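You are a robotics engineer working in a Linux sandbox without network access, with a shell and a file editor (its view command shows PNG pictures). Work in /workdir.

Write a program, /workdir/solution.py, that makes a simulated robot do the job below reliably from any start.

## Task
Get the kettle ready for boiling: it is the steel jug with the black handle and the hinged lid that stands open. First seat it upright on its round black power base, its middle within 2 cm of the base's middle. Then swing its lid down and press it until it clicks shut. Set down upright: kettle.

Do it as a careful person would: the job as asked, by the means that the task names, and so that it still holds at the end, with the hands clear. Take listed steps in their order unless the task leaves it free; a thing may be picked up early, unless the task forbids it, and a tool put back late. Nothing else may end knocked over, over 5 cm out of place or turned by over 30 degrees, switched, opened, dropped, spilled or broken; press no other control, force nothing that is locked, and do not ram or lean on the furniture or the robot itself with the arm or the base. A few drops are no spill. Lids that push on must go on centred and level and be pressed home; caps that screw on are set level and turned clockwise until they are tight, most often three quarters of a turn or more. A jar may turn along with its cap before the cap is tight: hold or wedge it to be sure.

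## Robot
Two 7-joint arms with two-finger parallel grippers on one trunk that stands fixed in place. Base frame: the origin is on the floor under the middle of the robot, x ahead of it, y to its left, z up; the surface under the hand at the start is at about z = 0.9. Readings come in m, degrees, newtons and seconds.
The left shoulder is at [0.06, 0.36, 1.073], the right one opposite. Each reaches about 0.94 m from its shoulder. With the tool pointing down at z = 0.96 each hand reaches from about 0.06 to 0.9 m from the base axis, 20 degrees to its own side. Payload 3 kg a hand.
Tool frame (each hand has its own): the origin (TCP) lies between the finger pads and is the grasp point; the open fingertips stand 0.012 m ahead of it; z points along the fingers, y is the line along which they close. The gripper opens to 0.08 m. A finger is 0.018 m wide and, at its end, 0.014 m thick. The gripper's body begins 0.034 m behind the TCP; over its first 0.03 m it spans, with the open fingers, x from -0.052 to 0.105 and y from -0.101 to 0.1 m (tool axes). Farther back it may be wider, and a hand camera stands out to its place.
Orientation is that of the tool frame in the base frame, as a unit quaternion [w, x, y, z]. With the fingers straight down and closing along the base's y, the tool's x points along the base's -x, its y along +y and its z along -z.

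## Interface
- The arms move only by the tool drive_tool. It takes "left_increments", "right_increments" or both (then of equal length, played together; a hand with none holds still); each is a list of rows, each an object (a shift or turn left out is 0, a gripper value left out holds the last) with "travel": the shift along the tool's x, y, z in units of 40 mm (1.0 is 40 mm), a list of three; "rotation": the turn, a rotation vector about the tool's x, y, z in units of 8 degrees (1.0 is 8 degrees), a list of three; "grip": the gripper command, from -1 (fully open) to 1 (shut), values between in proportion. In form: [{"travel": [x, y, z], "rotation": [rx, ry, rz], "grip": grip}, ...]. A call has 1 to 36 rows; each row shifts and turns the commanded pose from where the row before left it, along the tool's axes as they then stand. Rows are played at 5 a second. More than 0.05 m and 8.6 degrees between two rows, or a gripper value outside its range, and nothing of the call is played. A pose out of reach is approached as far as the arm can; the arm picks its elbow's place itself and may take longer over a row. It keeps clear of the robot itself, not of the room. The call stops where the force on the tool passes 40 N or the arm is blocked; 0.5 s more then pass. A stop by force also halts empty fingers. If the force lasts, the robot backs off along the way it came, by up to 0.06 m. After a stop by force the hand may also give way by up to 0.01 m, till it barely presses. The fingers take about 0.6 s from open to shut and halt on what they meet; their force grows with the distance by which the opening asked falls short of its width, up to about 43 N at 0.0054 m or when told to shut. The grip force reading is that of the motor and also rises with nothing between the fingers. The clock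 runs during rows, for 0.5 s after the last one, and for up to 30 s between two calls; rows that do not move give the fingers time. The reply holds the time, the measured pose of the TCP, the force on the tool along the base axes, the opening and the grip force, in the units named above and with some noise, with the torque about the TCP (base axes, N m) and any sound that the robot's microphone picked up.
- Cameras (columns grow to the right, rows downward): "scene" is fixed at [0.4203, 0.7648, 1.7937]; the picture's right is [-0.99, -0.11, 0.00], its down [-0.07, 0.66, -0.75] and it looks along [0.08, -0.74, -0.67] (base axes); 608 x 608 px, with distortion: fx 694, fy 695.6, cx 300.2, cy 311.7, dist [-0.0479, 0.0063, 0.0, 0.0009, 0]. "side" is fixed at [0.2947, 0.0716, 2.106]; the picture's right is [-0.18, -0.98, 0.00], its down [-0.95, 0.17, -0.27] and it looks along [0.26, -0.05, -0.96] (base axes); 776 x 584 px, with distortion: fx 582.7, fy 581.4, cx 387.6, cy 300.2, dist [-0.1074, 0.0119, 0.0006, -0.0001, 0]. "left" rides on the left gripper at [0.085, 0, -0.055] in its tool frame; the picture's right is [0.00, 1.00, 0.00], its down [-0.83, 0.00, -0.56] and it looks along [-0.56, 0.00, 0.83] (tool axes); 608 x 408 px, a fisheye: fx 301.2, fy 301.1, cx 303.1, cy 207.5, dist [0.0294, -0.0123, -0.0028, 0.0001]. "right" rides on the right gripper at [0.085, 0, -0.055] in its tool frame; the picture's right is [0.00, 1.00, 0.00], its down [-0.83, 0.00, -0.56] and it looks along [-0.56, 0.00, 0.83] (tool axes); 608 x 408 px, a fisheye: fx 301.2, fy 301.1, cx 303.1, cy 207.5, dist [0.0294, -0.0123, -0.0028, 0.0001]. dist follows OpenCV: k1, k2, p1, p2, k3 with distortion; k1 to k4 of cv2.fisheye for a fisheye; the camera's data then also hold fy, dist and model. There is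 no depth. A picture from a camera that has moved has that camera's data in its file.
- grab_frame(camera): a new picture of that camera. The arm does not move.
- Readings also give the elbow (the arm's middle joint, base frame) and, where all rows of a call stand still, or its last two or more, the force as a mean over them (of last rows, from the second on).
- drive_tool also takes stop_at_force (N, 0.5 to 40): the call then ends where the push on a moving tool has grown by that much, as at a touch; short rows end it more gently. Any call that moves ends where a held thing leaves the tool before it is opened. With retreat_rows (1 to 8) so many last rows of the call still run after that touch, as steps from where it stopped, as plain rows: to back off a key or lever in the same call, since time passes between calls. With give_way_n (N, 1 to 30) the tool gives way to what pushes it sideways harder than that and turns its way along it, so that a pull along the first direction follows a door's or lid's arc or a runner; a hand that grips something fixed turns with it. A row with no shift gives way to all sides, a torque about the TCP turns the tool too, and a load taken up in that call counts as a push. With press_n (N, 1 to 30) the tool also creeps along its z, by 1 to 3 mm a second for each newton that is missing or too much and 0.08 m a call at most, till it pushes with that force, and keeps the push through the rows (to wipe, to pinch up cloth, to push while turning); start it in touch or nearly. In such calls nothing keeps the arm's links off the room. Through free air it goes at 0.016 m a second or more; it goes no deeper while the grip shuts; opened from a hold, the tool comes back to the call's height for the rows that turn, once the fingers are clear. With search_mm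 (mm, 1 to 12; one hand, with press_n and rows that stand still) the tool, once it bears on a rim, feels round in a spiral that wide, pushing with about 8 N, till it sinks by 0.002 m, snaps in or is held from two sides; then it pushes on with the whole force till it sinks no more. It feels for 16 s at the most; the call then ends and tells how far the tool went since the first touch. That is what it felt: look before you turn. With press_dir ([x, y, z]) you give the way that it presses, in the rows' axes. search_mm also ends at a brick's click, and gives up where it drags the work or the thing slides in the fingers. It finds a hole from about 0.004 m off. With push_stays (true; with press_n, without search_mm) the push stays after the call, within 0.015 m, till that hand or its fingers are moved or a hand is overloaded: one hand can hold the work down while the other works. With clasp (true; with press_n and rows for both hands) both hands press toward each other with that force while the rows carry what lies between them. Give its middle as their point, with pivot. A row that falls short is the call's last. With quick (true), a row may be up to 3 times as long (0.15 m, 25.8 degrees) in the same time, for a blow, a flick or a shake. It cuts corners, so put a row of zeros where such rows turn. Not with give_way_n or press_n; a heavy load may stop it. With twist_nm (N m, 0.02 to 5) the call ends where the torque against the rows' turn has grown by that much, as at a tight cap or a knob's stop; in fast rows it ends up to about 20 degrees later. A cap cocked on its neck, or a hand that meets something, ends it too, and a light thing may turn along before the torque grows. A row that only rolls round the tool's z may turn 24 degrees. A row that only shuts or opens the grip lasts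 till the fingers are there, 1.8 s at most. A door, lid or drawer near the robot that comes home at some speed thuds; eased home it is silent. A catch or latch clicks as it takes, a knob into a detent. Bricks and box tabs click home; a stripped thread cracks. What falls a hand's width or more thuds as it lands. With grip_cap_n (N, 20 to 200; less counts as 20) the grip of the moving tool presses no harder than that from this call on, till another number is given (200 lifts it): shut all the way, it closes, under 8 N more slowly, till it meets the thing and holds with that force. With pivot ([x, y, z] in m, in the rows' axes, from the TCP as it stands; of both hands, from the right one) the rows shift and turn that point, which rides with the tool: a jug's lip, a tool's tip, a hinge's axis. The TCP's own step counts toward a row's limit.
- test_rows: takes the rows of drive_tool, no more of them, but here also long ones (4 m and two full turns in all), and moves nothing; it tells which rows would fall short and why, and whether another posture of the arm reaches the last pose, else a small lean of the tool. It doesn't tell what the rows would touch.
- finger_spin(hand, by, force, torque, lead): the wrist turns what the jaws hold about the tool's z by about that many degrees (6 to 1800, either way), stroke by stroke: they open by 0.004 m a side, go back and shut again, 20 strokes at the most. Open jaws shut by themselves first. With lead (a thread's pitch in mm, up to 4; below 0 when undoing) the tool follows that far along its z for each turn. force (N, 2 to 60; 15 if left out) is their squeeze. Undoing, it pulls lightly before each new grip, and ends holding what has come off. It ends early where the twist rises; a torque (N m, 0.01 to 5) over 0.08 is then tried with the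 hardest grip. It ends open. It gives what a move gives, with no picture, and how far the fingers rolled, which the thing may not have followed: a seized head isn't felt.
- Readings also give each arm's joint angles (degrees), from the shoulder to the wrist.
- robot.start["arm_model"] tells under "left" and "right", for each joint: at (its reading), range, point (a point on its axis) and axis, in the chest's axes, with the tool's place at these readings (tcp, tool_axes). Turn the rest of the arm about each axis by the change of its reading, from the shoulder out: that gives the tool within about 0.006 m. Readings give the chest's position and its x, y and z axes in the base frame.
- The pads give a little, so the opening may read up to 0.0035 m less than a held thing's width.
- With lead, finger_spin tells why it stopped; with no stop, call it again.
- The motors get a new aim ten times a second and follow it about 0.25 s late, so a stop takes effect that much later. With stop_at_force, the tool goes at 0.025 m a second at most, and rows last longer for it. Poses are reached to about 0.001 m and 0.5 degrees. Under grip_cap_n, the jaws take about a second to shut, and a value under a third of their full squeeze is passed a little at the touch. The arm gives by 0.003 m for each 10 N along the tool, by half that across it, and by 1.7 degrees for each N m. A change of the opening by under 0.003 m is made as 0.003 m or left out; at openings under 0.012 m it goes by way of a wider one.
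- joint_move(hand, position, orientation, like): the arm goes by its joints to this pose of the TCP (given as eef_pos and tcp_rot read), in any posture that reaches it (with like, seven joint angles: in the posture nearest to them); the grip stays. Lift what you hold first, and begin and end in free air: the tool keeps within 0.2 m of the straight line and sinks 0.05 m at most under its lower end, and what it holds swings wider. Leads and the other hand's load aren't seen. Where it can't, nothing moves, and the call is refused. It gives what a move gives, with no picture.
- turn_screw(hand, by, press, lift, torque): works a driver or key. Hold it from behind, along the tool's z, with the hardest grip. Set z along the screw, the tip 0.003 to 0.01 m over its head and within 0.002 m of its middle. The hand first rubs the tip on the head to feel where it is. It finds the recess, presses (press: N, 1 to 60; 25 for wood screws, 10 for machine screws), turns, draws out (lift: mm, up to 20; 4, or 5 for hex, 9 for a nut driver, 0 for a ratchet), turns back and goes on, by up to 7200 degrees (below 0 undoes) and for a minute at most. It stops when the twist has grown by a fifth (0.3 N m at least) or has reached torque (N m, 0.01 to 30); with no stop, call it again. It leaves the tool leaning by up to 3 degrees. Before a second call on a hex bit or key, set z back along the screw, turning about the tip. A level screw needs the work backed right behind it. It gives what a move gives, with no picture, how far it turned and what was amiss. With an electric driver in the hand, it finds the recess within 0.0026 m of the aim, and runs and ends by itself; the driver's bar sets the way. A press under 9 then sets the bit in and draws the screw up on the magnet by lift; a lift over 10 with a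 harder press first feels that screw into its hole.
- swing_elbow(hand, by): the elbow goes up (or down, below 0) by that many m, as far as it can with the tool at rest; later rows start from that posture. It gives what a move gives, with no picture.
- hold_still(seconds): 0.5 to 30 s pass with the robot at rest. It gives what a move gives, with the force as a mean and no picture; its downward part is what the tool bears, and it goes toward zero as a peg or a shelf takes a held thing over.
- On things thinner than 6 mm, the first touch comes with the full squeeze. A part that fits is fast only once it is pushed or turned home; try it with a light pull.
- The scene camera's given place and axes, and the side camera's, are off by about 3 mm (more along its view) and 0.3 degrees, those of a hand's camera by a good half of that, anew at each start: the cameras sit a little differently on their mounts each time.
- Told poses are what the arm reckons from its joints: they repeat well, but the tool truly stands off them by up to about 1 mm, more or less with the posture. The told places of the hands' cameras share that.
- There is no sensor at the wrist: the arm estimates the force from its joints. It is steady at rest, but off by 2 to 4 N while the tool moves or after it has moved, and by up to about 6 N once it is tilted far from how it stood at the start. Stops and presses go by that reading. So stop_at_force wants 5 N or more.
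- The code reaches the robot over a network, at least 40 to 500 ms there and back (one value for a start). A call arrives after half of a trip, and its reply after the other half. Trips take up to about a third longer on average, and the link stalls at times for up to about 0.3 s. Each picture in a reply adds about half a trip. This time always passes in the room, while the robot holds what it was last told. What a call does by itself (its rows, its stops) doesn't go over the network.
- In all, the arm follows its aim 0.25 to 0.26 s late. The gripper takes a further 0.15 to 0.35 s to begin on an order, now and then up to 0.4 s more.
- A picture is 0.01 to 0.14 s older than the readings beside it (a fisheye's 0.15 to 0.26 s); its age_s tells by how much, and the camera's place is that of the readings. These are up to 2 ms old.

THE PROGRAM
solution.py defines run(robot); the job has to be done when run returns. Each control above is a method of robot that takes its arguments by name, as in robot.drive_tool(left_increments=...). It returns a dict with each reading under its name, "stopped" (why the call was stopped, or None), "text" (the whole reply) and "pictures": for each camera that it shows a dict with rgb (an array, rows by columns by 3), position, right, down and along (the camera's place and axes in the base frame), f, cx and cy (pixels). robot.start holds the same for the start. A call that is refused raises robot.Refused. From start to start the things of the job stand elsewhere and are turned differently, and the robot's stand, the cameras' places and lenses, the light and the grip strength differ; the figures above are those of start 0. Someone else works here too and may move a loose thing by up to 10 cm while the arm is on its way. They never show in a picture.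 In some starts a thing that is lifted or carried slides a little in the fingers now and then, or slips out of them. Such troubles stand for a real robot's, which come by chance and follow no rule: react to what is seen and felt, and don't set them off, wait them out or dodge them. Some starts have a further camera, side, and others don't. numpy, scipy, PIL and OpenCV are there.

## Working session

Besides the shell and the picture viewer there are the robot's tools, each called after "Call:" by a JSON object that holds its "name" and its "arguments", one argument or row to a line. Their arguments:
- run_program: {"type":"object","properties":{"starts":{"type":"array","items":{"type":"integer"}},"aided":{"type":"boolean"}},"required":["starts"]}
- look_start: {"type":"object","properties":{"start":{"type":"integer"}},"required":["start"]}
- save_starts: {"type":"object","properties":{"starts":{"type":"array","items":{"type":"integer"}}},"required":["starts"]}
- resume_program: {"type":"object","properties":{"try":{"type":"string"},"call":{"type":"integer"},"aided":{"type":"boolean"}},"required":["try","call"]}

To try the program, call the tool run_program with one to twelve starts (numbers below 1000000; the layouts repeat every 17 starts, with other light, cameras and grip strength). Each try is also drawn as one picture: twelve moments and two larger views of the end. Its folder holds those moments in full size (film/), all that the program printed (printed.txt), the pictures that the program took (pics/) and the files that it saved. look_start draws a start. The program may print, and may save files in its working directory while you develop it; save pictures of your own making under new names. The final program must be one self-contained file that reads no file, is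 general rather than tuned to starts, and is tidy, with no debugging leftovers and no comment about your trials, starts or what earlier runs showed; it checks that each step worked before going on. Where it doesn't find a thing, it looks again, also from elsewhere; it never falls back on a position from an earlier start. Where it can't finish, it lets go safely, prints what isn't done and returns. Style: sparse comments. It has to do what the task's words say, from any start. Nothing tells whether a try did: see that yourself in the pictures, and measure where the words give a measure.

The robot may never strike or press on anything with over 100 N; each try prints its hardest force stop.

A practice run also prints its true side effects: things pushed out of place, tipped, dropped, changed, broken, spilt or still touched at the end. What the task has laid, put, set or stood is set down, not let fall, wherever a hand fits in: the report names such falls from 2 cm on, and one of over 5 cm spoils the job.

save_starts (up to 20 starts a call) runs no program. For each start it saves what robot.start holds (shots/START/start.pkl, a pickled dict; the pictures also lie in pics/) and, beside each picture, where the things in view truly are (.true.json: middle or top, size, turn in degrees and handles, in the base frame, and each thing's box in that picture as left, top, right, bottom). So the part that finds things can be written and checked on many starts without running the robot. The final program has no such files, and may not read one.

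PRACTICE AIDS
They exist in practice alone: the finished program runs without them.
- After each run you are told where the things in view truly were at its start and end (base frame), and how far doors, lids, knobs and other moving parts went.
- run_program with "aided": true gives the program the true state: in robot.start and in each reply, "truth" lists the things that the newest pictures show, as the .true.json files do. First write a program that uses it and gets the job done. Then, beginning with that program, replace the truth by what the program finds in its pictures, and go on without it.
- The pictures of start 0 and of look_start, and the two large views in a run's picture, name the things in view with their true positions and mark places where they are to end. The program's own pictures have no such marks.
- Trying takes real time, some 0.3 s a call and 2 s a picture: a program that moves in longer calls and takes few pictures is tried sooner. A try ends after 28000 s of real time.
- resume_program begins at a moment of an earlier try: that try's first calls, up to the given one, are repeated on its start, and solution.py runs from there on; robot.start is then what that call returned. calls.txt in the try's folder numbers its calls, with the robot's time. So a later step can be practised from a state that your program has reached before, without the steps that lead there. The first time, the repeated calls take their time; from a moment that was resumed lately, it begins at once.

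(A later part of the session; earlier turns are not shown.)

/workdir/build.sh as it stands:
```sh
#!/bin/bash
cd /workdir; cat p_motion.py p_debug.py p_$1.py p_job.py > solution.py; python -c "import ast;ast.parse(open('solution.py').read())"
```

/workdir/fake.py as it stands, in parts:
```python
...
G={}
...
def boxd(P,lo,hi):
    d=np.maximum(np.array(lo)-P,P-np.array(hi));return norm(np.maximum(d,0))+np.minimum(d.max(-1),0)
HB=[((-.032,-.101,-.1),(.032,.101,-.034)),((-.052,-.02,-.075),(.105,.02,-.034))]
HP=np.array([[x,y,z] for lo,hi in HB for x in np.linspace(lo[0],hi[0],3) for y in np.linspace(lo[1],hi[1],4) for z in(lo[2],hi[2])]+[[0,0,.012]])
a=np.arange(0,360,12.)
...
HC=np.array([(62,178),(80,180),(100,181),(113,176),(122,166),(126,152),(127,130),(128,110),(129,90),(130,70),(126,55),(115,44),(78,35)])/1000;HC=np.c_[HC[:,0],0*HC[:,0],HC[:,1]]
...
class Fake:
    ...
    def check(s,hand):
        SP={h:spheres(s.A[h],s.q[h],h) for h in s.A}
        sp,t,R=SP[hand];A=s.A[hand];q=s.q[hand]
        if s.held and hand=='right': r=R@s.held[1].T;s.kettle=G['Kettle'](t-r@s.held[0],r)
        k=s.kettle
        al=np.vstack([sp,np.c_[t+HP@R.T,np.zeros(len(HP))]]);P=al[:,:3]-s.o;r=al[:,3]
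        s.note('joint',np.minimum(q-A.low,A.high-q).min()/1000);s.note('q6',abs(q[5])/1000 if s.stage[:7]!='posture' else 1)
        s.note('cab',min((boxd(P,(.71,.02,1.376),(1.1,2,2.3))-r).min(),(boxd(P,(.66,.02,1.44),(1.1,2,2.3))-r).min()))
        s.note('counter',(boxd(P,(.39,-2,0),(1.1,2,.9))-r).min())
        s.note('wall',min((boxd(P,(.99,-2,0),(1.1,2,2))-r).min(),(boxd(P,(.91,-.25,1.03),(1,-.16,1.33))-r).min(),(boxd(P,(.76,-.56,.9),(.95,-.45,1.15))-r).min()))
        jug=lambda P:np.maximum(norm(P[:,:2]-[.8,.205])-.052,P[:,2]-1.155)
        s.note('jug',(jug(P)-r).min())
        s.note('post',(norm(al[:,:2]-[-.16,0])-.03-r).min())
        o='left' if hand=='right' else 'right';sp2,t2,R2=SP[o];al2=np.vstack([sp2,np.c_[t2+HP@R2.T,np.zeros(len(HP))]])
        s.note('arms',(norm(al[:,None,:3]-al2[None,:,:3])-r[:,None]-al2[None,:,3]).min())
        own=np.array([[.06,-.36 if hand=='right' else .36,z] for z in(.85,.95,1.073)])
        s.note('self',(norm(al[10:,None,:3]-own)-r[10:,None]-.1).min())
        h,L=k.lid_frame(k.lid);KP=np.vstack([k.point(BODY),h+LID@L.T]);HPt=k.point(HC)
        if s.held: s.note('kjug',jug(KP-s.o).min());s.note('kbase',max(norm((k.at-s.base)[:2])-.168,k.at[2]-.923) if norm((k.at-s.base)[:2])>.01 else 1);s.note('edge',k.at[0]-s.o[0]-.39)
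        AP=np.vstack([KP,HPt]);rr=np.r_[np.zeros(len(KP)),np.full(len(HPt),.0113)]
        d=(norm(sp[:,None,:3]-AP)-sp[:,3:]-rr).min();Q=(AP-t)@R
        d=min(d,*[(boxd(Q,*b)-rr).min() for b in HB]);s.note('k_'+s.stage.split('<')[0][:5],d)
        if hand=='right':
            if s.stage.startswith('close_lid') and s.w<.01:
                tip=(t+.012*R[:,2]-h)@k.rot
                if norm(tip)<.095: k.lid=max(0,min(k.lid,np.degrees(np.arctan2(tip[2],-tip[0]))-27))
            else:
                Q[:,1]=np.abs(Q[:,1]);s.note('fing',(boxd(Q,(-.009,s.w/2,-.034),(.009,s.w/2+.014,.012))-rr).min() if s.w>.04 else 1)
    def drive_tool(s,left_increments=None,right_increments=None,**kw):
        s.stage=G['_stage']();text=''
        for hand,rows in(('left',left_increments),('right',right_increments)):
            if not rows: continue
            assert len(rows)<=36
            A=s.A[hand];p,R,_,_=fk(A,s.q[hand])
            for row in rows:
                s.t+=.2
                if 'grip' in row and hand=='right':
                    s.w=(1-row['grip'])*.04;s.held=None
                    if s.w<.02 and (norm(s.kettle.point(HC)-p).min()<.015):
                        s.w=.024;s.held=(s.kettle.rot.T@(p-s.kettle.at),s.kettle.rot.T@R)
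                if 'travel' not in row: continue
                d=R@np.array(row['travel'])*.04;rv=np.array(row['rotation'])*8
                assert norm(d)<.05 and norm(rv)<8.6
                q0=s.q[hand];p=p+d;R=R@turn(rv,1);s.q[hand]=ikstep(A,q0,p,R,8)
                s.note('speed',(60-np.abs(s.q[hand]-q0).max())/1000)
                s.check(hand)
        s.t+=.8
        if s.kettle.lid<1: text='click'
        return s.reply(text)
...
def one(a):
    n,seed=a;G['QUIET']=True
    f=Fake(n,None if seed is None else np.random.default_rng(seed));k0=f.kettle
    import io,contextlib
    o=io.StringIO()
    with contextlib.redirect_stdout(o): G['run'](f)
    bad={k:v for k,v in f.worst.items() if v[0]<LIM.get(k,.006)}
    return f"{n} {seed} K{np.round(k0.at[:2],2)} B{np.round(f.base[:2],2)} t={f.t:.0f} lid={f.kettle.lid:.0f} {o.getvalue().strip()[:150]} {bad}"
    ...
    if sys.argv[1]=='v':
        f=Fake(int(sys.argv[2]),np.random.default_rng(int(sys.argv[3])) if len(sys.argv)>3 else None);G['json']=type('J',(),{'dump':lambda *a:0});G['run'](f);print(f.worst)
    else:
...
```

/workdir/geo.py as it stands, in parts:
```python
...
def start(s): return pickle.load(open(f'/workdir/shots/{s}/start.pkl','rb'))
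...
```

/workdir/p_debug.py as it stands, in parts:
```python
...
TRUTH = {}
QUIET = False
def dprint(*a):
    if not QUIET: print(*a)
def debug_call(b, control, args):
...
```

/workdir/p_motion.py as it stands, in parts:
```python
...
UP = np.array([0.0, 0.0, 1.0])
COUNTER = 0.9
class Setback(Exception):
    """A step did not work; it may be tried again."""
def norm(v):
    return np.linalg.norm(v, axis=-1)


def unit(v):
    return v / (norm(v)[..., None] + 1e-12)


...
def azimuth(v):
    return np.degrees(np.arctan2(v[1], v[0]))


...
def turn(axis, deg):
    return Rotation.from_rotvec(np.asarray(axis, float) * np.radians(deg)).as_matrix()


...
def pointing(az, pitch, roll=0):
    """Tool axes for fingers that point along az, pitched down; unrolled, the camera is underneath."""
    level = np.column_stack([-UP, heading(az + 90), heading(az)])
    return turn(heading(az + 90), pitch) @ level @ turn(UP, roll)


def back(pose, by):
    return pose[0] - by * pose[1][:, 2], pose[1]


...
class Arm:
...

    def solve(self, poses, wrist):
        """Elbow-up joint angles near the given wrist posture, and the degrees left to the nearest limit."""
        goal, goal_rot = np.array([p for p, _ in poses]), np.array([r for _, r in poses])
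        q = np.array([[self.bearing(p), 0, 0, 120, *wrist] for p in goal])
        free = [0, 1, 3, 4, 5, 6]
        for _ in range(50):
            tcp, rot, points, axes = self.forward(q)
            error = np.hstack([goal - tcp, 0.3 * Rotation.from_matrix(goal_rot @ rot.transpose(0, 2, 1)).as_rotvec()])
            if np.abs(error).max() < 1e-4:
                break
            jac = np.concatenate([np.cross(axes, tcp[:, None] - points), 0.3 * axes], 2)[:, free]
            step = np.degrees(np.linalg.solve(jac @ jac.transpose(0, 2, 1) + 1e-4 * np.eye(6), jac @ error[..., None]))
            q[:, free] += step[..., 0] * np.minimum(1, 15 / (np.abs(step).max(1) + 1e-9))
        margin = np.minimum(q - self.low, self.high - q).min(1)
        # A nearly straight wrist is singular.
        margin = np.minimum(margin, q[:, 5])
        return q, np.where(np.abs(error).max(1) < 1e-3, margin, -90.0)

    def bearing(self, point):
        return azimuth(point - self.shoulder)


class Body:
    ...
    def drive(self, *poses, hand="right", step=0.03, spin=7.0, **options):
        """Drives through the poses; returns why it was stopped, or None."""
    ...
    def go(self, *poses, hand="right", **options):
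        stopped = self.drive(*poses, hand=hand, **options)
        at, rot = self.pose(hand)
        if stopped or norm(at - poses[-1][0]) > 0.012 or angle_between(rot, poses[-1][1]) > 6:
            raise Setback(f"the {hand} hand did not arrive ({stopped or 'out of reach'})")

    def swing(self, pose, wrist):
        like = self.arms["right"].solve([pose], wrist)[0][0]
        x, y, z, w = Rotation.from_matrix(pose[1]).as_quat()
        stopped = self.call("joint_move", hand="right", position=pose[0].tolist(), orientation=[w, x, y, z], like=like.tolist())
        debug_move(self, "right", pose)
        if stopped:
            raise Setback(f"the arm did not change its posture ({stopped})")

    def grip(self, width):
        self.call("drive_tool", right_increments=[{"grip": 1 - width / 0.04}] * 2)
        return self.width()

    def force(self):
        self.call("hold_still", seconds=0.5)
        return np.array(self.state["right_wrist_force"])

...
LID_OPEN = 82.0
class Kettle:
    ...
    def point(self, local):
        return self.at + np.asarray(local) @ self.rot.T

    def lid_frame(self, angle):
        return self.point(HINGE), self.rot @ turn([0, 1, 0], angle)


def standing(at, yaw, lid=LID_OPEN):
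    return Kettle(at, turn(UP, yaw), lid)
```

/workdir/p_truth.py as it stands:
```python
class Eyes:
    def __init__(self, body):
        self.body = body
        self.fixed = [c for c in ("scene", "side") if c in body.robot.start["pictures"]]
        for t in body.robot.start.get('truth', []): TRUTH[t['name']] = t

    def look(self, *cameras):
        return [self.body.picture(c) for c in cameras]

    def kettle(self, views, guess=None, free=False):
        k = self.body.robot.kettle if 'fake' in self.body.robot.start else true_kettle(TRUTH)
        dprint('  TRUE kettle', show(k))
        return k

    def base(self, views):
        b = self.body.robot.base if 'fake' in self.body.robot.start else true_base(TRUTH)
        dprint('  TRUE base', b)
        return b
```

View /tmp/c.png

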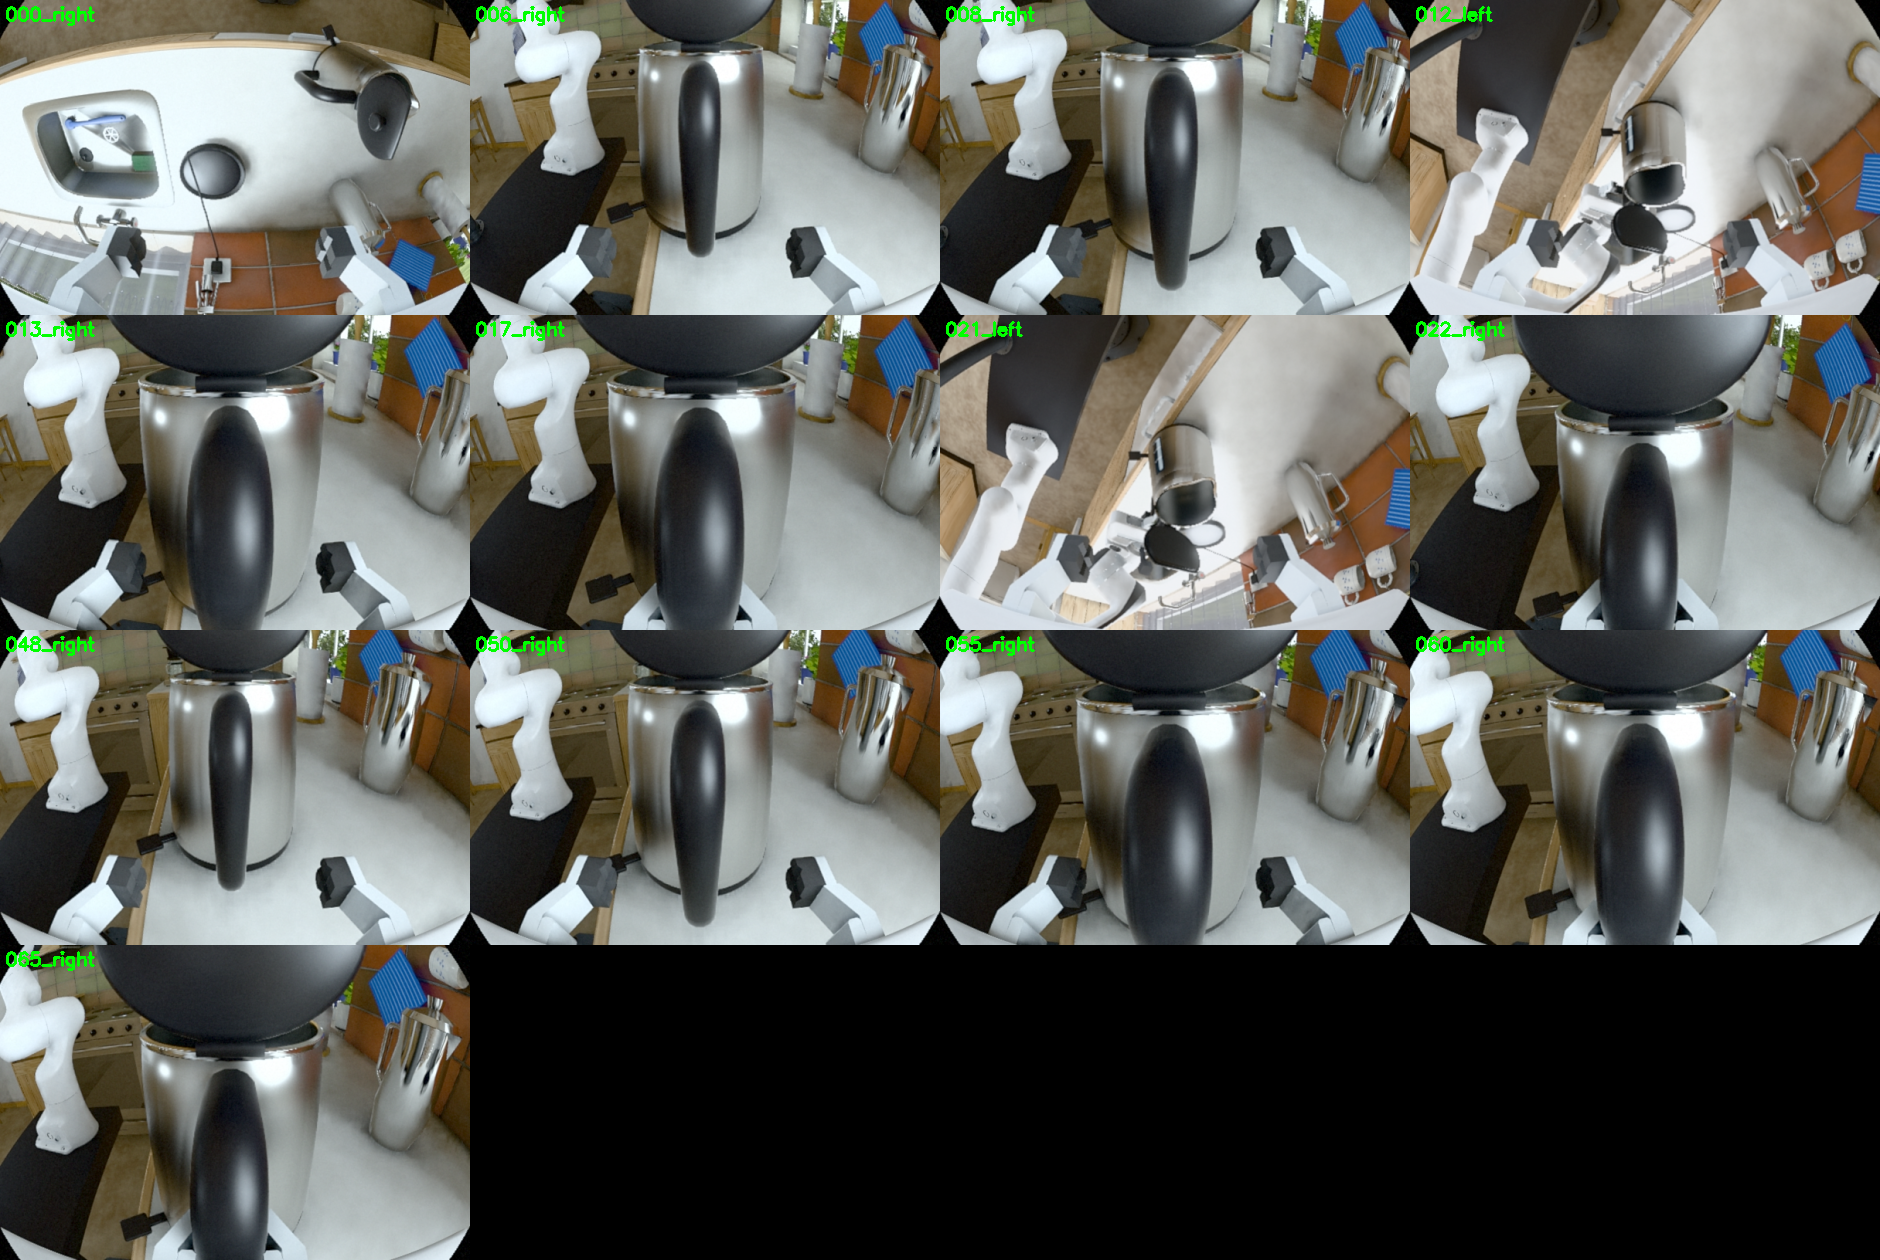

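```bash
cd /workdir
python - <<'E'
exec(open('p_motion.py').read())
from geo import *
np.set_printoptions(precision=0,suppress=True,linewidth=200)
A=Arm(start(8),'right')
def push(k,az,pitch,angle=0,gap=-0.006,along=0.074):
    tool=pointing(az,pitch,180);h,lid=k.lid_frame(angle);n=lid[:,2]
    return h+lid@[-along,0,.031]+n*(gap+np.abs(n@tool[:,:2])@[.009,.008])-.012*tool[:,2],tool
for B in ([.951,-.149],[.877,-.229],[.854,-.004],[.72,-.284],[.614,-.233],[.52,-.25]):
    B=np.array([*B,.914]);a=A.bearing(B);k=standing(B,a-180+40);print(B*1000)
    for pitch in (28,35,45):
        out=[]
        for off in (0,15,25,35,45):
            q,m=A.solve([push(k,a+off,pitch),push(k,a+off,pitch,82,.05)],(70,45,70) if off else (0,30,-180))
            out.append('%s %s'%(q[0,3:],m))
        print('  ',pitch,' | '.join(out))
E
```

```text
[ 951. -149.  914.]
   28 [  55.   -2.   11. -178.] [ 11. -12.] | [ 50.  39.  20. 136.] [-17.  10.] | [ 44.  49.  31. 122.] [-3. 18.] | [ 25.  50.  46. 120.] [-90.  23.] | [ 30.  56.  55. 109.] [-90.  26.]
   35 [  49.   -1.   23. -179.] [23.  6.] | [ 44.  26.  30. 148.] [-29.  -5.] | [ 30.  34.  42. 136.] [-17.   6.] | [ 30.  42.  49. 125.] [-90.  13.] | [ 30.  47.  57. 115.] [-90.  18.]
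   45 [  30.   -1.   44. -179.] [-90.  15.] | [ 16.  14.  53. 160.] [-90. -21.] | [ 33.  24.  50. 144.] [-90.  -8.] | [ 30.  31.  56. 132.] [-90.   1.] | [ 30.  36.  62. 122.] [-90.   9.]
[ 877. -229.  914.]
   28 [  91.  -10.   -4. -170.] [ -4. -35.] | [ 83.  66.  11. 109.] [10. 19.] | [81. 70. 23. 99.] [20. 28.] | [78. 70. 35. 94.] [25. 31.] | [72. 68. 48. 91.] [28. 35.]
   35 [  88.   -2.    7. -177.] [ 7. -4.] | [ 84.  43.  16. 130.] [-11.   5.] | [ 80.  53.  26. 115.] [ 4. 15.] | [ 76.  56.  38. 106.] [13. 22.] | [ 69.  57.  49. 100.] [19. 27.]
   45 [  81.   -1.   23. -179.] [23. 11.] | [ 79.  23.  28. 148.] [-29. -14.] | [ 75.  33.  35. 133.] [-14.  -1.] | [ 70.  39.  44. 121.] [-2.  9.] | [ 62.  42.  55. 112.] [ 7. 17.]
[854.  -4. 914.]
   28 [  77.   -4.    2. -176.] [  2. -24.] | [ 71.  54.  14. 121.] [-2. 17.] | [ 68.  62.  25. 108.] [11. 24.] | [ 63.  63.  38. 102.] [17. 28.] | [54. 63. 51. 99.] [20. 31.]
   35 [  73.   -2.   13. -178.] [13.  1.] | [ 69.  35.  20. 138.] [-19.   0.] | [ 65.  46.  30. 123.] [-4. 11.] | [ 59.  50.  41. 113.] [ 6. 18.] | [ 47.  52.  54. 109.] [10. 24.]
   45 [  64.   -1.   30. -179.] [30. 13.] | [ 61.  20.  34. 152.] [-33. -17.] | [ 56.  29.  42. 138.] [-19.  -4.] | [ 47.  34.  52. 127.] [-8.  6.] | [ 31.  37.  64. 121.] [-90.  14.]
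[ 720. -284.  914.]
   28 [ 130.    6.  -16. -185.] [-16. -54.] | [116.  98.   9.  77.] [ 9. 21.] | [118.  90.  21.  79.] [21. 34.] | [117.  83.  33.  78.] [33. 38.] | [113.  78.  46.  76.] [43. 42.]
   35 [ 127.  -13.   -5. -168.] [ -5. -15.] | [119.  68.   9. 106.] [ 9. 13.] | [118.  70.  21.  97.] [21. 22.] | [116.  69.  32.  90.] [29. 29.] | [112.  67.  44.  85.] [34. 35.]
   45 [ 122.   -2.   11. -178.] [11.  4.] | [120.  34.  17. 137.] [-18.  -7.] | [117.  45.  25. 120.] [-1.  7.] | [113.  49.  35. 108.] [11. 17.] | [109.  51.  45.  99.] [20. 26.]
[ 614. -233.  914.]
   28 [ 148.    7.  -20. -185.] [-20. -38.] | [133. 106.   8.  70.] [ 8. 23.] | [135.  93.  21.  75.] [21. 25.] | [134.  85.  34.  75.] [34. 29.] | [132.  79.  47.  73.] [42. 34.]
   35 [ 145.  -19.   -8. -163.] [ -8. -12.] | [136.  74.   7. 101.] [ 7. 10.] | [135.  74.  20.  93.] [20. 21.] | [133.  72.  32.  87.] [32. 30.] | [130.  69.  44.  82.] [37. 36.]
   45 [ 141.   -3.    9. -177.] [9. 2.] | [138.  37.  15. 135.] [-16.  -6.] | [135.  47.  24. 117.] [2. 8.] | [131.  52.  34. 105.] [14. 19.] | [128.  53.  44.  95.] [24. 28.]
[ 520. -250.  914.]
   28 [ 164.   22.  -18. -197.] [-18. -17.] | [150. 103.   6.  74.] [6. 9.] | [152.  90.  21.  79.] [21. 13.] | [151.  83.  35.  77.] [23. 18.] | [148.  77.  49.  73.] [26. 23.]
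   35 [ 162.   -8.   -5. -172.] [-5. -8.] | [154.  67.   6. 109.] [6. 6.] | [152.  70.  20.  97.] [20. 16.] | [150.  70.  34.  89.] [24. 20.] | [146.  67.  47.  82.] [28. 25.]
   45 [ 156.   -3.   11. -177.] [11. -0.] | [154.  33.  16. 139.] [-20.  -5.] | [151.  45.  25. 119.] [-0.  9.] | [147.  50.  35. 106.] [13. 21.] | [144.  52.  46.  95.] [24. 28.]
```

```bash
cd /workdir && python - <<'E'
s=open('p_motion.py').read()
s=s.replace('''    def solve(self, poses, wrist):
        """Elbow-up joint angles near the given wrist posture, and the degrees left to the nearest limit."""''','''    def solve(self, poses, posture):
        """Joint angles for each pose near a posture (joints 3 to 7), and the degrees left to the nearest limit."""''')
s=s.replace("[[self.bearing(p), 0, 0, 120, *wrist] for p in goal]","[[self.bearing(p) - posture[0], 0, *posture] for p in goal]")
s=s.replace("def swing(self, pose, wrist):","def swing(self, pose, posture):").replace("solve([pose], wrist)","solve([pose], posture)")
open('p_motion.py','w').write(s)
s=open('fake.py').read()
s=s.replace("(norm(s.kettle.point(HC)-p).min()<.015):\n                        s.w=.024;","(norm(s.kettle.point([.103,0,.145])-p)<.01):\n                        s.w=0;")
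s=s.replace("(boxd(P,(.91,-.25,1.03),(1,-.16,1.33))-r).min()","(boxd(P,(.922,-.245,1.12),(1,-.175,1.33))-r).min()")
s=s.replace("d=min(d,*[(boxd(Q,*b)-rr).min() for b in HB])","d=min(d,*[(boxd(Q,*b)-rr)[:len(KP) if norm(k.point([.103,0,.145])-t)<.02 else None].min() for b in HB])")
s=s.replace("HB=[((-.032,-.101,-.1),(.032,.101,-.034)),((-.052,-.02,-.075),(.105,.02,-.034))]","HB=[((-.032,-.101,-.1),(.032,.101,-.037)),((-.052,-.02,-.085),(.105,.02,-.04))]")
open('fake.py','w').write(s)
E
cat > p_job.py <<'E'
SEAT = 0.014
HIGH = 1.32
READY = np.array([0.4, -0.2, 1.37])
# Beyond this x the hand stays low, under any wall cabinet.
OPEN_ROOM = 0.44
# Postures as joints 3 to 7; the wrist bends to the left or to the right of the forearm.
GRIP_POSTURES = {(0, 120, 110, 70, 40): 1, (0, 120, -110, 70, -40): -1}
PUSH_POSTURE = (0, 110, -45, 30, -135)


def handle_grip(kettle):
    """The fingers shut behind the handle and cage it against the palm; pads alone could not bear a filled kettle."""
    return kettle.point([0.1025, 0, 0.145]), kettle.rot @ pointing(180, -4, 180)


def way_to(pose):
    """Poses from above down to the given one."""
    (x, y, z), rot = pose
    return [(np.array([min(x, OPEN_ROOM), y, HIGH]), rot), (np.array([min(x, OPEN_ROOM + 0.08), y, max(z, 1.19)]), rot), pose]


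def apart(a, b):
    return max(norm(a.at - b.at), norm(handle_grip(a)[0] - handle_grip(b)[0]))


class Job:
    def __init__(self, robot):
        self.body = Body(robot)
        self.eyes = Eyes(self.body)
        self.arm = self.body.arms["right"]
        self.kettle = self.base = None
        self.posture = None
        self.way_out = []
        self.hold = None

    def watch(self, target, clearance):
        at = np.array([np.clip(target[0] - 0.2, 0.3, 0.43), max(target[1] + clearance, 0.18), 1.35])
        sight = target + 0.1 * UP - at
        pitch = np.degrees(np.arctan2(-sight[2], norm(sight[:2]))) + 34
        self.body.go((at, pointing(np.clip(azimuth(sight), -80, 20), min(90, pitch))), hand="left")

    def withdraw(self):
        """Leaves by the way that the hand came."""
        if self.way_out:
            self.body.go(*self.way_out)
            self.way_out = []

    def change_posture(self, posture, rot):
        self.withdraw()
        if posture != self.posture:
            self.body.go((READY, self.body.pose()[1]))
            self.body.swing((READY, rot), posture)
            self.posture = posture

    def see_kettle(self):
        self.kettle = self.eyes.kettle(self.eyes.look("right", "left"), self.kettle)
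        return self.kettle

    def unmoved(self, limit):
        before = self.kettle
        if apart(self.see_kettle(), before) > limit:
            raise Setback("the kettle has been moved")
        return self.kettle

    def easy_yaw(self, at, bend=30):
        return self.arm.bearing(at) + 180 + GRIP_POSTURES[self.posture] * bend

    def take(self):
        body = self.body
        pose = handle_grip(self.kettle)
        posture = max(GRIP_POSTURES, key=lambda p: self.arm.solve([pose, back(pose, 0.1)], p)[1].min())
        self.change_posture(posture, pointing(self.arm.bearing(READY) + 60 * GRIP_POSTURES[posture], 0, 180))
        body.grip(0.08)
        body.go(way_to(back(pose, 0.11))[0])
        way = way_to(back(handle_grip(self.unmoved(0.03)), 0.11))
        self.way_out = way[::-1]
        body.go(*way[1:])
        body.go(back(handle_grip(self.unmoved(0.03)), 0.065), step=0.015)
        pose = handle_grip(self.unmoved(0.015))
        body.go(back(pose, 0.05), pose, step=0.01, stop_at_force=12)
        self.empty = body.force()[2]
        if body.grip(0) > 0.008:
            raise Setback("the fingers did not shut round the handle")
        self.hold = self.in_hand(self.kettle)
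        body.go(self.carrying(self.kettle.at + 0.03 * UP, self.kettle.yaw), step=0.005)
        self.check_hold()

    def in_hand(self, kettle):
        at, rot = self.body.pose()
        return kettle.rot.T @ (at - kettle.at), kettle.rot.T @ rot

    def carrying(self, at, yaw):
        return at + turn(UP, yaw) @ self.hold[0], turn(UP, yaw) @ self.hold[1]

    def carried(self):
        at, rot = self.body.pose()
        rot = rot @ self.hold[1].T
        return Kettle(at - rot @ self.hold[0], rot)

    def load(self):
        return self.empty - self.body.force()[2]

    def check_hold(self):
        load = self.load()
        views = self.eyes.look("right", "left")
        self.kettle = self.eyes.kettle(views, self.carried(), free=True)
        if load < 4:
            raise Setback("the kettle has slipped")
        self.hold = self.in_hand(self.kettle)
        dprint('   hold', self.hold[0], Rotation.from_matrix(self.hold[1] @ pointing(180, 0, 180).T).as_rotvec(degrees=True).round(1))
        return views

    def carry(self):
        body = self.body
        start, base = self.kettle, self.base
        lane = np.clip(start.at[0], 0.53, 0.58)
        corner = np.array([lane, base[1] + 0.02, COUNTER])
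        near = base + 0.21 * unit(start.at * [1, 1, 0] - base * [1, 1, 0]) if base[0] < lane + 0.1 else base - [0.21, -0.02, 0]
        low = 0.025 * UP
        way = [self.carrying(np.array([*start.at[:2], COUNTER]) + low, start.yaw)]
        if base[0] > lane + 0.21:
            way.append(self.carrying(corner + low, self.easy_yaw(corner, 50)))
        elif base[0] > lane + 0.1:
            near = np.array([lane, base[1] + np.sqrt(0.21 ** 2 - (base[0] - lane) ** 2), COUNTER])
        way.append(self.carrying(near + low, self.easy_yaw(near, 50)))
        body.go(*way, step=0.015, spin=3)
        self.watch(base, 0.36)
        views = self.check_hold()
        base = self.base = self.eyes.base(views + self.eyes.look(*self.eyes.fixed))
        goal = self.easy_yaw(base)
        body.go(self.carrying(near + 0.042 * UP, self.kettle.yaw), self.carrying(base + 0.042 * UP, goal), step=0.012, spin=3)
        views = self.check_hold()
        base = self.base = self.eyes.base(views + self.eyes.look(*self.eyes.fixed))
        body.go(self.carrying(base + 0.03 * UP, goal), step=0.005, spin=2)
        for z in (0.022, 0.018, 0.014, 0.01, 0.006):
            body.go(self.carrying(base + z * UP, goal), step=0.002)
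            if self.load() < 2:
                break
        self.let_go()

    def let_go(self):
        self.kettle, self.hold = self.carried(), None
        self.body.grip(0.08)
        way = way_to(back(self.body.pose(), 0.09))
        self.way_out = way[::-1]
        self.body.go(way[-1], step=0.012)
        self.see_kettle()
        self.eyes.base([])

    def push_pose(self, angle, gap):
        tool = pointing(self.arm.bearing(self.kettle.at) - 14, 34, 180)
        hinge, lid = self.kettle.lid_frame(angle)
        normal, knob = lid[:, 2], hinge + lid @ [-0.074, 0, 0.031]
        reach = np.abs(normal @ tool[:, :2]) @ [0.009, 0.008]
        return knob + normal * (gap + reach) - 0.012 * tool[:, 2], tool

    def close_lid(self):
        body = self.body
        self.change_posture(PUSH_POSTURE, pointing(self.arm.bearing(READY) - 25, 40, 180))
        body.grip(0)
        way = way_to(self.push_pose(LID_OPEN, 0.07))
        self.way_out = way[::-1]
        body.go(*way)
        self.see_kettle()
        body.go(self.push_pose(LID_OPEN, 0.015), step=0.01)
        for a0, a1 in ((82, 60), (60, 35), (35, 20), (20, 10), (10, 5)):
            body.go(*[self.push_pose(a, 0) for a in np.linspace(a0, a1, 5)], step=0.01)
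            body.force()
            self.eyes.kettle(self.eyes.look("left", "right"))
        body.heard = ""
        for gap in (0.003, 0.0, -0.002, -0.004, -0.006, -0.008, -0.01):
            stopped = body.drive(self.push_pose(0, gap), step=0.002)
            body.force()
            self.eyes.kettle(self.eyes.look("left"))
            if stopped or "click" in body.heard:
                break
        body.go(self.push_pose(0, 0.04), step=0.01)
        body.go(self.way_out.pop(0))
        self.see_kettle()
        self.withdraw()
        self.see_kettle()

    def work(self):
        views = list(self.body.robot.start["pictures"].values())
        self.kettle, self.base = self.eyes.kettle(views), self.eyes.base(views)
        self.watch(self.kettle.at, 0.25)
        self.take()
        self.carry()
        self.close_lid()


def run(robot):
    job = Job(robot)
    try:
        job.work()
    except Setback as why:
        print("Not done:", why)
E
python fake.py all; ./build.sh truth
```

```text
0 None K[0.49 0.18] B[ 0.87 -0.16] t=102 lid=0  {'q6': (0.005, 'close_lid<work', 69)}
1 None K[0.7  0.02] B[ 0.83 -0.27] t=99 lid=0  {'q6': (0.006, 'close_lid<work', 93)}
2 None K[0.58 0.08] B[ 0.76 -0.29] t=97 lid=0  {'q6': (0.007, 'close_lid<work', 88)}
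3 None K[0.62 0.28] B[ 0.61 -0.23] t=100 lid=0  {}
4 None K[0.62 0.26] B[ 0.95 -0.15] t=107 lid=0  {'q6': (0.007, 'withdraw<close_lid', 103)}
5 None K[ 0.46 -0.14] B[ 0.85 -0.11] t=98 lid=0  {'q6': (0.005, 'close_lid<work', 66), 'cab': (0.029, 'close_lid<work', 90)}
6 None K[0.4  0.12] B[ 0.85 -0.17] t=101 lid=0  {'q6': (0.005, 'close_lid<work', 95)}
7 None K[0.52 0.25] B[ 0.81 -0.07] t=101 lid=0  {'q6': (0.005, 'close_lid<work', 96)}
8 None K[0.44 0.02] B[ 0.72 -0.3 ] t=96 lid=0  {}
9 None K[0.49 0.16] B[ 0.74 -0.04] t=95 lid=0  {'q6': (0.004, 'close_lid<work', 90)}
10 None K[0.65 0.32] B[ 0.81 -0.06] t=102 lid=0  {'q6': (0.005, 'close_lid<work', 96), 'jug': (-0.0, 'carry<work', 27)}
11 None K[0.5  0.17] B[ 0.73 -0.24] t=99 lid=0  {}
12 None K[0.57 0.27] B[ 0.72 -0.28] t=101 lid=0  {}
13 None K[ 0.52 -0.13] B[ 0.76 -0.3 ] t=97 lid=0  {'q6': (0.007, 'close_lid<work', 88)}
14 None K[0.63 0.24] B[ 0.85 -0.  ] t=100 lid=0  {'q6': (0.007, 'withdraw<close_lid', 96)}
15 None K[0.5 0.2] B[ 0.88 -0.23] t=105 lid=0  {'q6': (0.005, 'close_lid<work', 73)}
16 None K[ 0.5  -0.11] B[ 0.79 -0.27] t=98 lid=0  {'q6': (0.007, 'close_lid<work', 93)}
```

```bash
cd /workdir && sed -i 's/self.arm.bearing(self.kettle.at) - 14, 34/self.arm.bearing(self.kettle.at) - 20, 35/' p_job.py && python fake.py all | cut -c1-120 | grep -v "{}"; ./build.sh truth; cat > pr.sh <<'E'
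#!/bin/bash
# pr.sh RUNPREFIX pattern
cat /workdir/runs/$1*/printed.txt | grep -E "${2:-.}" | cut -c1-${3:-150}
E
chmod +x pr.sh; python - <<'E'
s=open('/workdir/p_debug.py').read()
s=s.replace("    if not QUIET: print(*a)","    if not QUIET: print(*a, file=open('debug.txt', 'a')) if not VERBOSE else print(*a)").replace("QUIET = False","QUIET = VERBOSE = False")
open('/workdir/p_debug.py','w').write(s)
s=open('/workdir/fake.py').read()
s=s.replace("G['json']=type","G['VERBOSE']=True;G['json']=type")
open('/workdir/fake.py','w').write(s)
E
sed -i 's/printed.txt/debug.txt/' pr.sh; ./build.sh truth
```

```text
5 None K[ 0.46 -0.14] B[ 0.85 -0.11] t=98 lid=0  {'cab': (0.021, 'close_lid<work', 90)}
6 None K[0.4  0.12] B[ 0.85 -0.17] t=101 lid=0  {'cab': (0.025, 'close_lid<work', 93)}
10 None K[0.65 0.32] B[ 0.81 -0.06] t=102 lid=0  {'jug': (-0.0, 'carry<work', 27)}
14 None K[0.63 0.24] B[ 0.85 -0.  ] t=100 lid=0  {'cab': (0.025, 'close_lid<work', 92)}
```

Call:
{"name": "run_program", "arguments": {
  "starts": [8,4],
  "aided": true
}}

```text
start 8: the program ran to its end; ended at 112 s after 95 calls; force stops 0; side effects: none; picture: runs/009_start8/film.png
truly, at the start (base frame, m): kettle middle [0.443, -0.014, 0.998], turned -90.0 degrees; kettle base middle [0.725, -0.298, 0.911], turned 27.0 degrees; kettle lid middle [0.444, -0.035, 1.156], turned to 82.0 degrees (shut 0.0, open 82.0); snaps glass middle [0.801, 0.133, 1.509], turned -84.0 degrees; snaps glass middle [0.802, 0.201, 1.509], turned -90.0 degrees; snaps glass middle [0.804, 0.058, 1.509], turned -104.0 degrees; snaps glass middle [0.803, 0.271, 1.509], turned -87.0 degrees; vacuum jug stopper middle [0.8, 0.105, 1.128], turned -90.0 degrees; glass cupboard door middle [0.67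, 0.166, 1.764], turned to 0.0 degrees (shut 0.0, open 100.0)
truly, at the end (base frame, m): kettle middle [0.7, -0.313, 1.019], turned -142.0 degrees; kettle base middle [0.735, -0.299, 0.911], turned 35.0 degrees; kettle lid middle [0.721, -0.29, 1.119], turned to -0.0 degrees (shut 0.0, open 82.0); snaps glass middle [0.802, 0.201, 1.509], turned -90.0 degrees; snaps glass middle [0.801, 0.133, 1.509], turned -84.0 degrees; snaps glass middle [0.803, 0.271, 1.509], turned -87.0 degrees; snaps glass middle [0.804, 0.058, 1.509], turned -104.0 degrees; kettle switch middle [0.623, -0.256, 0.938], turned to 0.0 degrees (shut 0.0, open 14.0); vacuum jug stopper middle [0.8, 0.105, 1.128], turned -90.0 degrees
truly, parts that move: kettle lid turns from 0 (shut) to 82 (open) degrees: 82 at the start, -0 to 82 on the way, -0 at the end; glass cupboard door turns from 0 (shut) to 100 (open) degrees: 0 at the start, 0 to 0 on the way, 0 at the end; kettle switch turns from 0 (shut) to 14 (open) degrees: 0 at the start, 0 to 0 on the way, 0 at the end; dishwasher dial turns from 0 (shut) to 120 (open) degrees: 0 at the start, 0 to 0 on the way, 0 at the end; right corkscrew wing turns from 0 (shut) to 130 (open) degrees: -0 at the start, -0 to -0 on the way, -0 at the end; corkscrew frame slides from 0 (shut) to 30 (open) mm: -0 at the start, -0 to -0 on the way, -0 at the end; left corkscrew wing turns from 0 (shut) to 130 (open) degrees: -0 at the start, -0 to -0 on the way, -0 at the end; tap spout turns from -50 (shut) to 50 (open) degrees: 0 at the start, 0 to 0 on the way, 0 at the end

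start 4: the program ran to its end; ended at 136 s after 91 calls; force stops 0; side effects: none; picture: runs/009_start4/film.png
truly, at the start (base frame, m): kettle middle [0.621, 0.232, 0.998], turned -90.0 degrees; kettle base middle [0.951, -0.149, 0.911], turned 19.0 degrees; kettle lid middle [0.622, 0.21, 1.156], turned to 82.0 degrees (shut 0.0, open 82.0); snaps glass middle [0.85, 0.04, 1.509], turned -92.0 degrees
truly, at the end (base frame, m): kettle middle [0.927, -0.171, 1.014], turned -137.0 degrees; kettle base middle [0.951, -0.149, 0.911], turned 19.0 degrees; kettle lid middle [0.948, -0.152, 1.115], turned to -0.0 degrees (shut 0.0, open 82.0); left corkscrew wing middle [0.987, -0.238, 1.168], turned to -0.0 degrees (shut 0.0, open 130.0); corkscrew frame middle [0.987, -0.26, 1.166], slid to -0.0 (shut 0.0, open 0.03); corkscrew middle [0.987, -0.26, 1.206], turned -90.0 degrees; right corkscrew wing middle [0.987, -0.282, 1.168], turned to -0.0 degrees (shut 0.0, open 130.0); seventh sliding hook middle [0.997, -0.17, 1.317], slid to 0.0 (shut -0.025, open 0.025); sixth sliding hook middle [0.997, -0.08, 1.317], slid to 0.0 (shut -0.025, open 0.025); kettle base plug middle [1.03, -0.24, 1.06], turned -90.0 degrees; last sliding hook middle [0.997, -0.26, 1.317], slid to 0.0 (shut -0.025, open 0.025); fifth sliding hook middle [0.997, 0.04, 1.317], slid to 0.0 (shut -0.025, open 0.025); kettle switch middle [0.844, -0.117, 0.938], turned to 0.0 degrees (shut 0.0, open 14.0); mug middle [0.987, 0.124, 1.246], turned -90.0 degrees; kettle base cord middle [0.942, -0.268, 0.936]; vacuum jug stopper middle [0.85, 0.155, 1.128], turned -90.0 degrees
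truly, parts that move: kettle lid turns from 0 (shut) to 82 (open) degrees: 82 at the start, -0 to 82 on the way, -0 at the end; kettle switch turns from 0 (shut) to 14 (open) degrees: 0 at the start, 0 to 0 on the way, 0 at the end; left corkscrew wing turns from 0 (shut) to 130 (open) degrees: -0 at the start, -0 to -0 on the way, -0 at the end; corkscrew frame slides from 0 (shut) to 30 (open) mm: -0 at the start, -0 to -0 on the way, -0 at the end; right corkscrew wing turns from 0 (shut) to 130 (open) degrees: -0 at the start, -0 to -0 on the way, -0 at the end; last sliding hook slides from -25 (shut) to 25 (open) mm: 0 at the start, 0 to 0 on the way, 0 at the end; seventh sliding hook slides from -25 (shut) to 25 (open) mm: 0 at the start, 0 to 0 on the way, 0 at the end; tap spout turns from -50 (shut) to 50 (open) degrees: 0 at the start, 0 to 0 on the way, 0 at the end
Not done: the right hand did not arrive (out of reach)
```

```bash
cd /workdir && ./pr.sh 009_start8 | sed -n '12,200p' | cut -c1-125
```

```text
  TRUE kettle [0.443  0.0174 0.9001] yaw -90.0 tilt 0.0 lid 82
  r take<work 17.8 [ 0.443 -0.085  1.045] e 0 0 F [ 1 -6  0] q 5,-2,6,150,101,88,31
      hold 19.0 F [1.4, -5.9, -0.1] w 0.08 0.3
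      driv 21.2 F [5.2, -3.1, 2.5] w 0.0 24.9
  r take<work 23.4 [ 0.443 -0.085  1.075] e 1 0 F [  2  -5 -13] q 5,-6,6,151,101,87,35
      hold 24.6 F [2.7, -4.7, -13.2] w 0.0 25.1
  TRUE kettle [0.4171 0.0133 0.9262] yaw -77.9 tilt 0.6 lid 82
   hold [0.1033 0.004  0.1477] [  1.    4.2 -12.1]
  r carry<work 30.0 [ 0.492 -0.316  1.072] e 1 0 F [ -1  -3 -15] q -10,-14,-10,160,104,83,33
  l watch<carry 31.9 [0.43  0.179 1.35 ] e 1 0 F [-1  2  1] q 33,-35,-8,117,8,78,-34
      hold 33.0 F [0.0, -2.8, -14.6] w 0.0 25.3
  TRUE kettle [ 0.5282 -0.2197  0.924 ] yaw -113.5 tilt 0.7 lid 82
   hold [0.1029 0.0038 0.1478] [  1.2   4.6 -11.9]
  TRUE base [ 0.725 -0.298  0.9  ]
  r carry<work 38.1 [ 0.643 -0.36   1.09 ] e 1 1 F [ -2  -1 -14] q -5,-3,-4,143,143,60,23
      hold 39.3 F [-1.3, -1.6, -11.0] w 0.0 25.6
  TRUE kettle [ 0.7245 -0.2969  0.9423] yaw -144.4 tilt 0.3 lid 82
   hold [0.103  0.0038 0.1481] [  1.3   4.5 -12. ]
  TRUE base [ 0.727 -0.298  0.9  ]
  r carry<work 41.6 [ 0.646 -0.361  1.079] e 1 0 F [ -3  -2 -11] q -5,-1,-4,142,144,62,21
  r carry<work 43.2 [ 0.645 -0.36   1.071] e 1 0 F [-2 -2 -5] q -5,-0,-4,143,144,64,20
      hold 44.4 F [-2.9, -2.4, -3.3] w 0.0 25.8
  r carry<work 45.6 [ 0.645 -0.36   1.07 ] e 4 1 F [-4 -2  5] q -5,0,-4,143,144,64,20
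      hold 46.8 F [-4.2, -1.7, 5.2] w 0.0 24.9
      driv 50.3 F [-1.5, -0.8, 0.9] w 0.0796 0.1
  r let_go<carry 52.5 [ 0.564 -0.396  1.058] e 4 0 F [-1  0  0] q -9,-10,-8,156,136,68,21
  TRUE kettle [ 0.7257 -0.2992  0.9207] yaw -141.7 tilt 3.7 lid 82
  TRUE base [ 0.735 -0.299  0.9  ]
  r withdraw<change_posture 56.1 [ 0.441 -0.398  1.321] e 2 0 F [-2 -1  0] q -8,-59,-4,157,105,35,69
  r change_posture<close_lid 58.2 [ 0.401 -0.2    1.371] e 1 0 F [-2 -2  0] q -3,-64,28,149,123,13,82
  r change_posture<close_lid 64.2 [ 0.4  -0.2   1.37] e 0 0 F [-1  1  0] q 35,-52,0,136,-31,56,-137
      driv 66.3 F [-1.4, 1.1, -0.4] w 0.0 23.2
  r close_lid<work 69.9 [ 0.588 -0.377  1.218] e 2 0 F [-4  1 -1] q 15,-26,-19,141,-60,18,-120
  TRUE kettle [ 0.7257 -0.2992  0.9207] yaw -141.7 tilt 3.7 lid 82
  r close_lid<work 72.3 [ 0.629 -0.345  1.21 ] e 1 0 F [-4  1 -1] q 15,-18,-16,134,-62,17,-114
  r close_lid<work 74.2 [ 0.667 -0.314  1.211] e 1 1 F [-4 -1 -1] q 16,-11,-13,127,-62,19,-111
      hold 75.3 F [-3.7, -0.7, -1.1] w 0.0 23.5
  TRUE kettle [ 0.7259 -0.2993  0.9208] yaw -142.0 tilt 3.6 lid 3
  r close_lid<work 77.5 [ 0.694 -0.294  1.2  ] e 0 0 F [-2  1  0] q 17,-5,-12,122,-60,19,-111
      hold 78.7 F [-1.8, 1.2, -0.7] w 0.0 23.7
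  TRUE kettle [ 0.7259 -0.2993  0.9208] yaw -142.0 tilt 3.6 lid 3
  r close_lid<work 80.9 [ 0.709 -0.284  1.188] e 1 0 F [-4  0  1] q 17,-2,-12,119,-63,19,-106
      hold 82.1 F [-4.0, 0.5, 0.2] w 0.0 23.6
  TRUE kettle [ 0.7259 -0.2993  0.9208] yaw -142.0 tilt 3.6 lid 3
  r close_lid<work 84.2 [ 0.716 -0.278  1.176] e 1 0 F [-3  1 -1] q 17,0,-11,118,-65,18,-104
      hold 85.4 F [-3.2, 0.9, -1.0] w 0.0 23.9
  TRUE kettle [ 0.7259 -0.2993  0.9208] yaw -142.0 tilt 3.6 lid 3
  r close_lid<work 87.6 [ 0.72  -0.276  1.17 ] e 0 0 F [-3  2  0] q 17,1,-11,118,-66,18,-103
      hold 88.8 F [-3.0, 1.7, 0.3] w 0.0 23.3
  TRUE kettle [ 0.7259 -0.2993  0.9208] yaw -142.0 tilt 3.6 lid 3
  r close_lid<work 90.5 [ 0.722 -0.275  1.167] e 1 1 F [-4  0  0] q 17,2,-11,117,-67,18,-101
      hold 91.7 F [-3.8, 0.3, 0.5] w 0.0 23.2
  TRUE kettle [ 0.7259 -0.2993  0.9208] yaw -142.0 tilt 3.6 lid 3
  r close_lid<work 93.1 [ 0.723 -0.274  1.165] e 0 0 F [-3  1  0] q 17,2,-11,117,-66,18,-103
      hold 94.3 F [-3.1, 0.9, -0.5] w 0.0 23.6
  TRUE kettle [ 0.7259 -0.2993  0.9208] yaw -142.0 tilt 3.6 lid 3
  r close_lid<work 95.6 [ 0.722 -0.274  1.164] e 1 0 F [-4  2  3] q 17,2,-11,117,-67,18,-101
      hold 96.8 F [-4.2, 1.6, 2.6] w 0.0 22.9
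  TRUE kettle [ 0.7259 -0.2993  0.9208] yaw -142.0 tilt 3.6 lid 3
  r close_lid<work 98.1 [ 0.722 -0.274  1.163] e 3 0 F [-4  2  7] q 17,2,-11,118,-67,18,-101
      hold 99.3 F [-4.3, 1.4, 6.9] w 0.0 23.2
  TRUE kettle [ 0.7263 -0.2995  0.9202] yaw -142.0 tilt 3.5 lid 2
  r close_lid<work 100.8 [ 0.722 -0.274  1.161] e 3 0 F [-4  2 12] q 17,2,-11,118,-67,17,-102
      hold 102.0 F [-3.9, 1.8, 11.8] w 0.0 23.0
  TRUE kettle [ 0.7255 -0.2996  0.9198] yaw -142.0 tilt 3.3 lid 1
      ! drive_tool None ['heard: click']
  r close_lid<work 103.5 [ 0.723 -0.275  1.16 ] e 4 0 F [-3  2 18] q 17,3,-11,117,-69,18,-100
      hold 104.7 F [-3.0, 1.6, 17.5] w 0.0 23.4
  TRUE kettle [ 0.7255 -0.2996  0.9198] yaw -142.0 tilt 3.3 lid -0
  r close_lid<work 106.6 [ 0.723 -0.274  1.194] e 10 1 F [-3  1 -1] q 17,0,-10,116,-59,20,-110
  r close_lid<work 108.5 [ 0.587 -0.377  1.219] e 0 0 F [-2  1 -2] q 14,-27,-17,141,-59,17,-121
  TRUE kettle [ 0.7261 -0.3005  0.9206] yaw -142.4 tilt 3.8 lid -0
  r withdraw<close_lid 111.2 [ 0.439 -0.377  1.321] e 1 0 F [-2  2 -2] q 20,-60,-13,148,-45,45,-137
  TRUE kettle [ 0.7261 -0.3005  0.9206] yaw -142.4 tilt 3.8 lid -0
```

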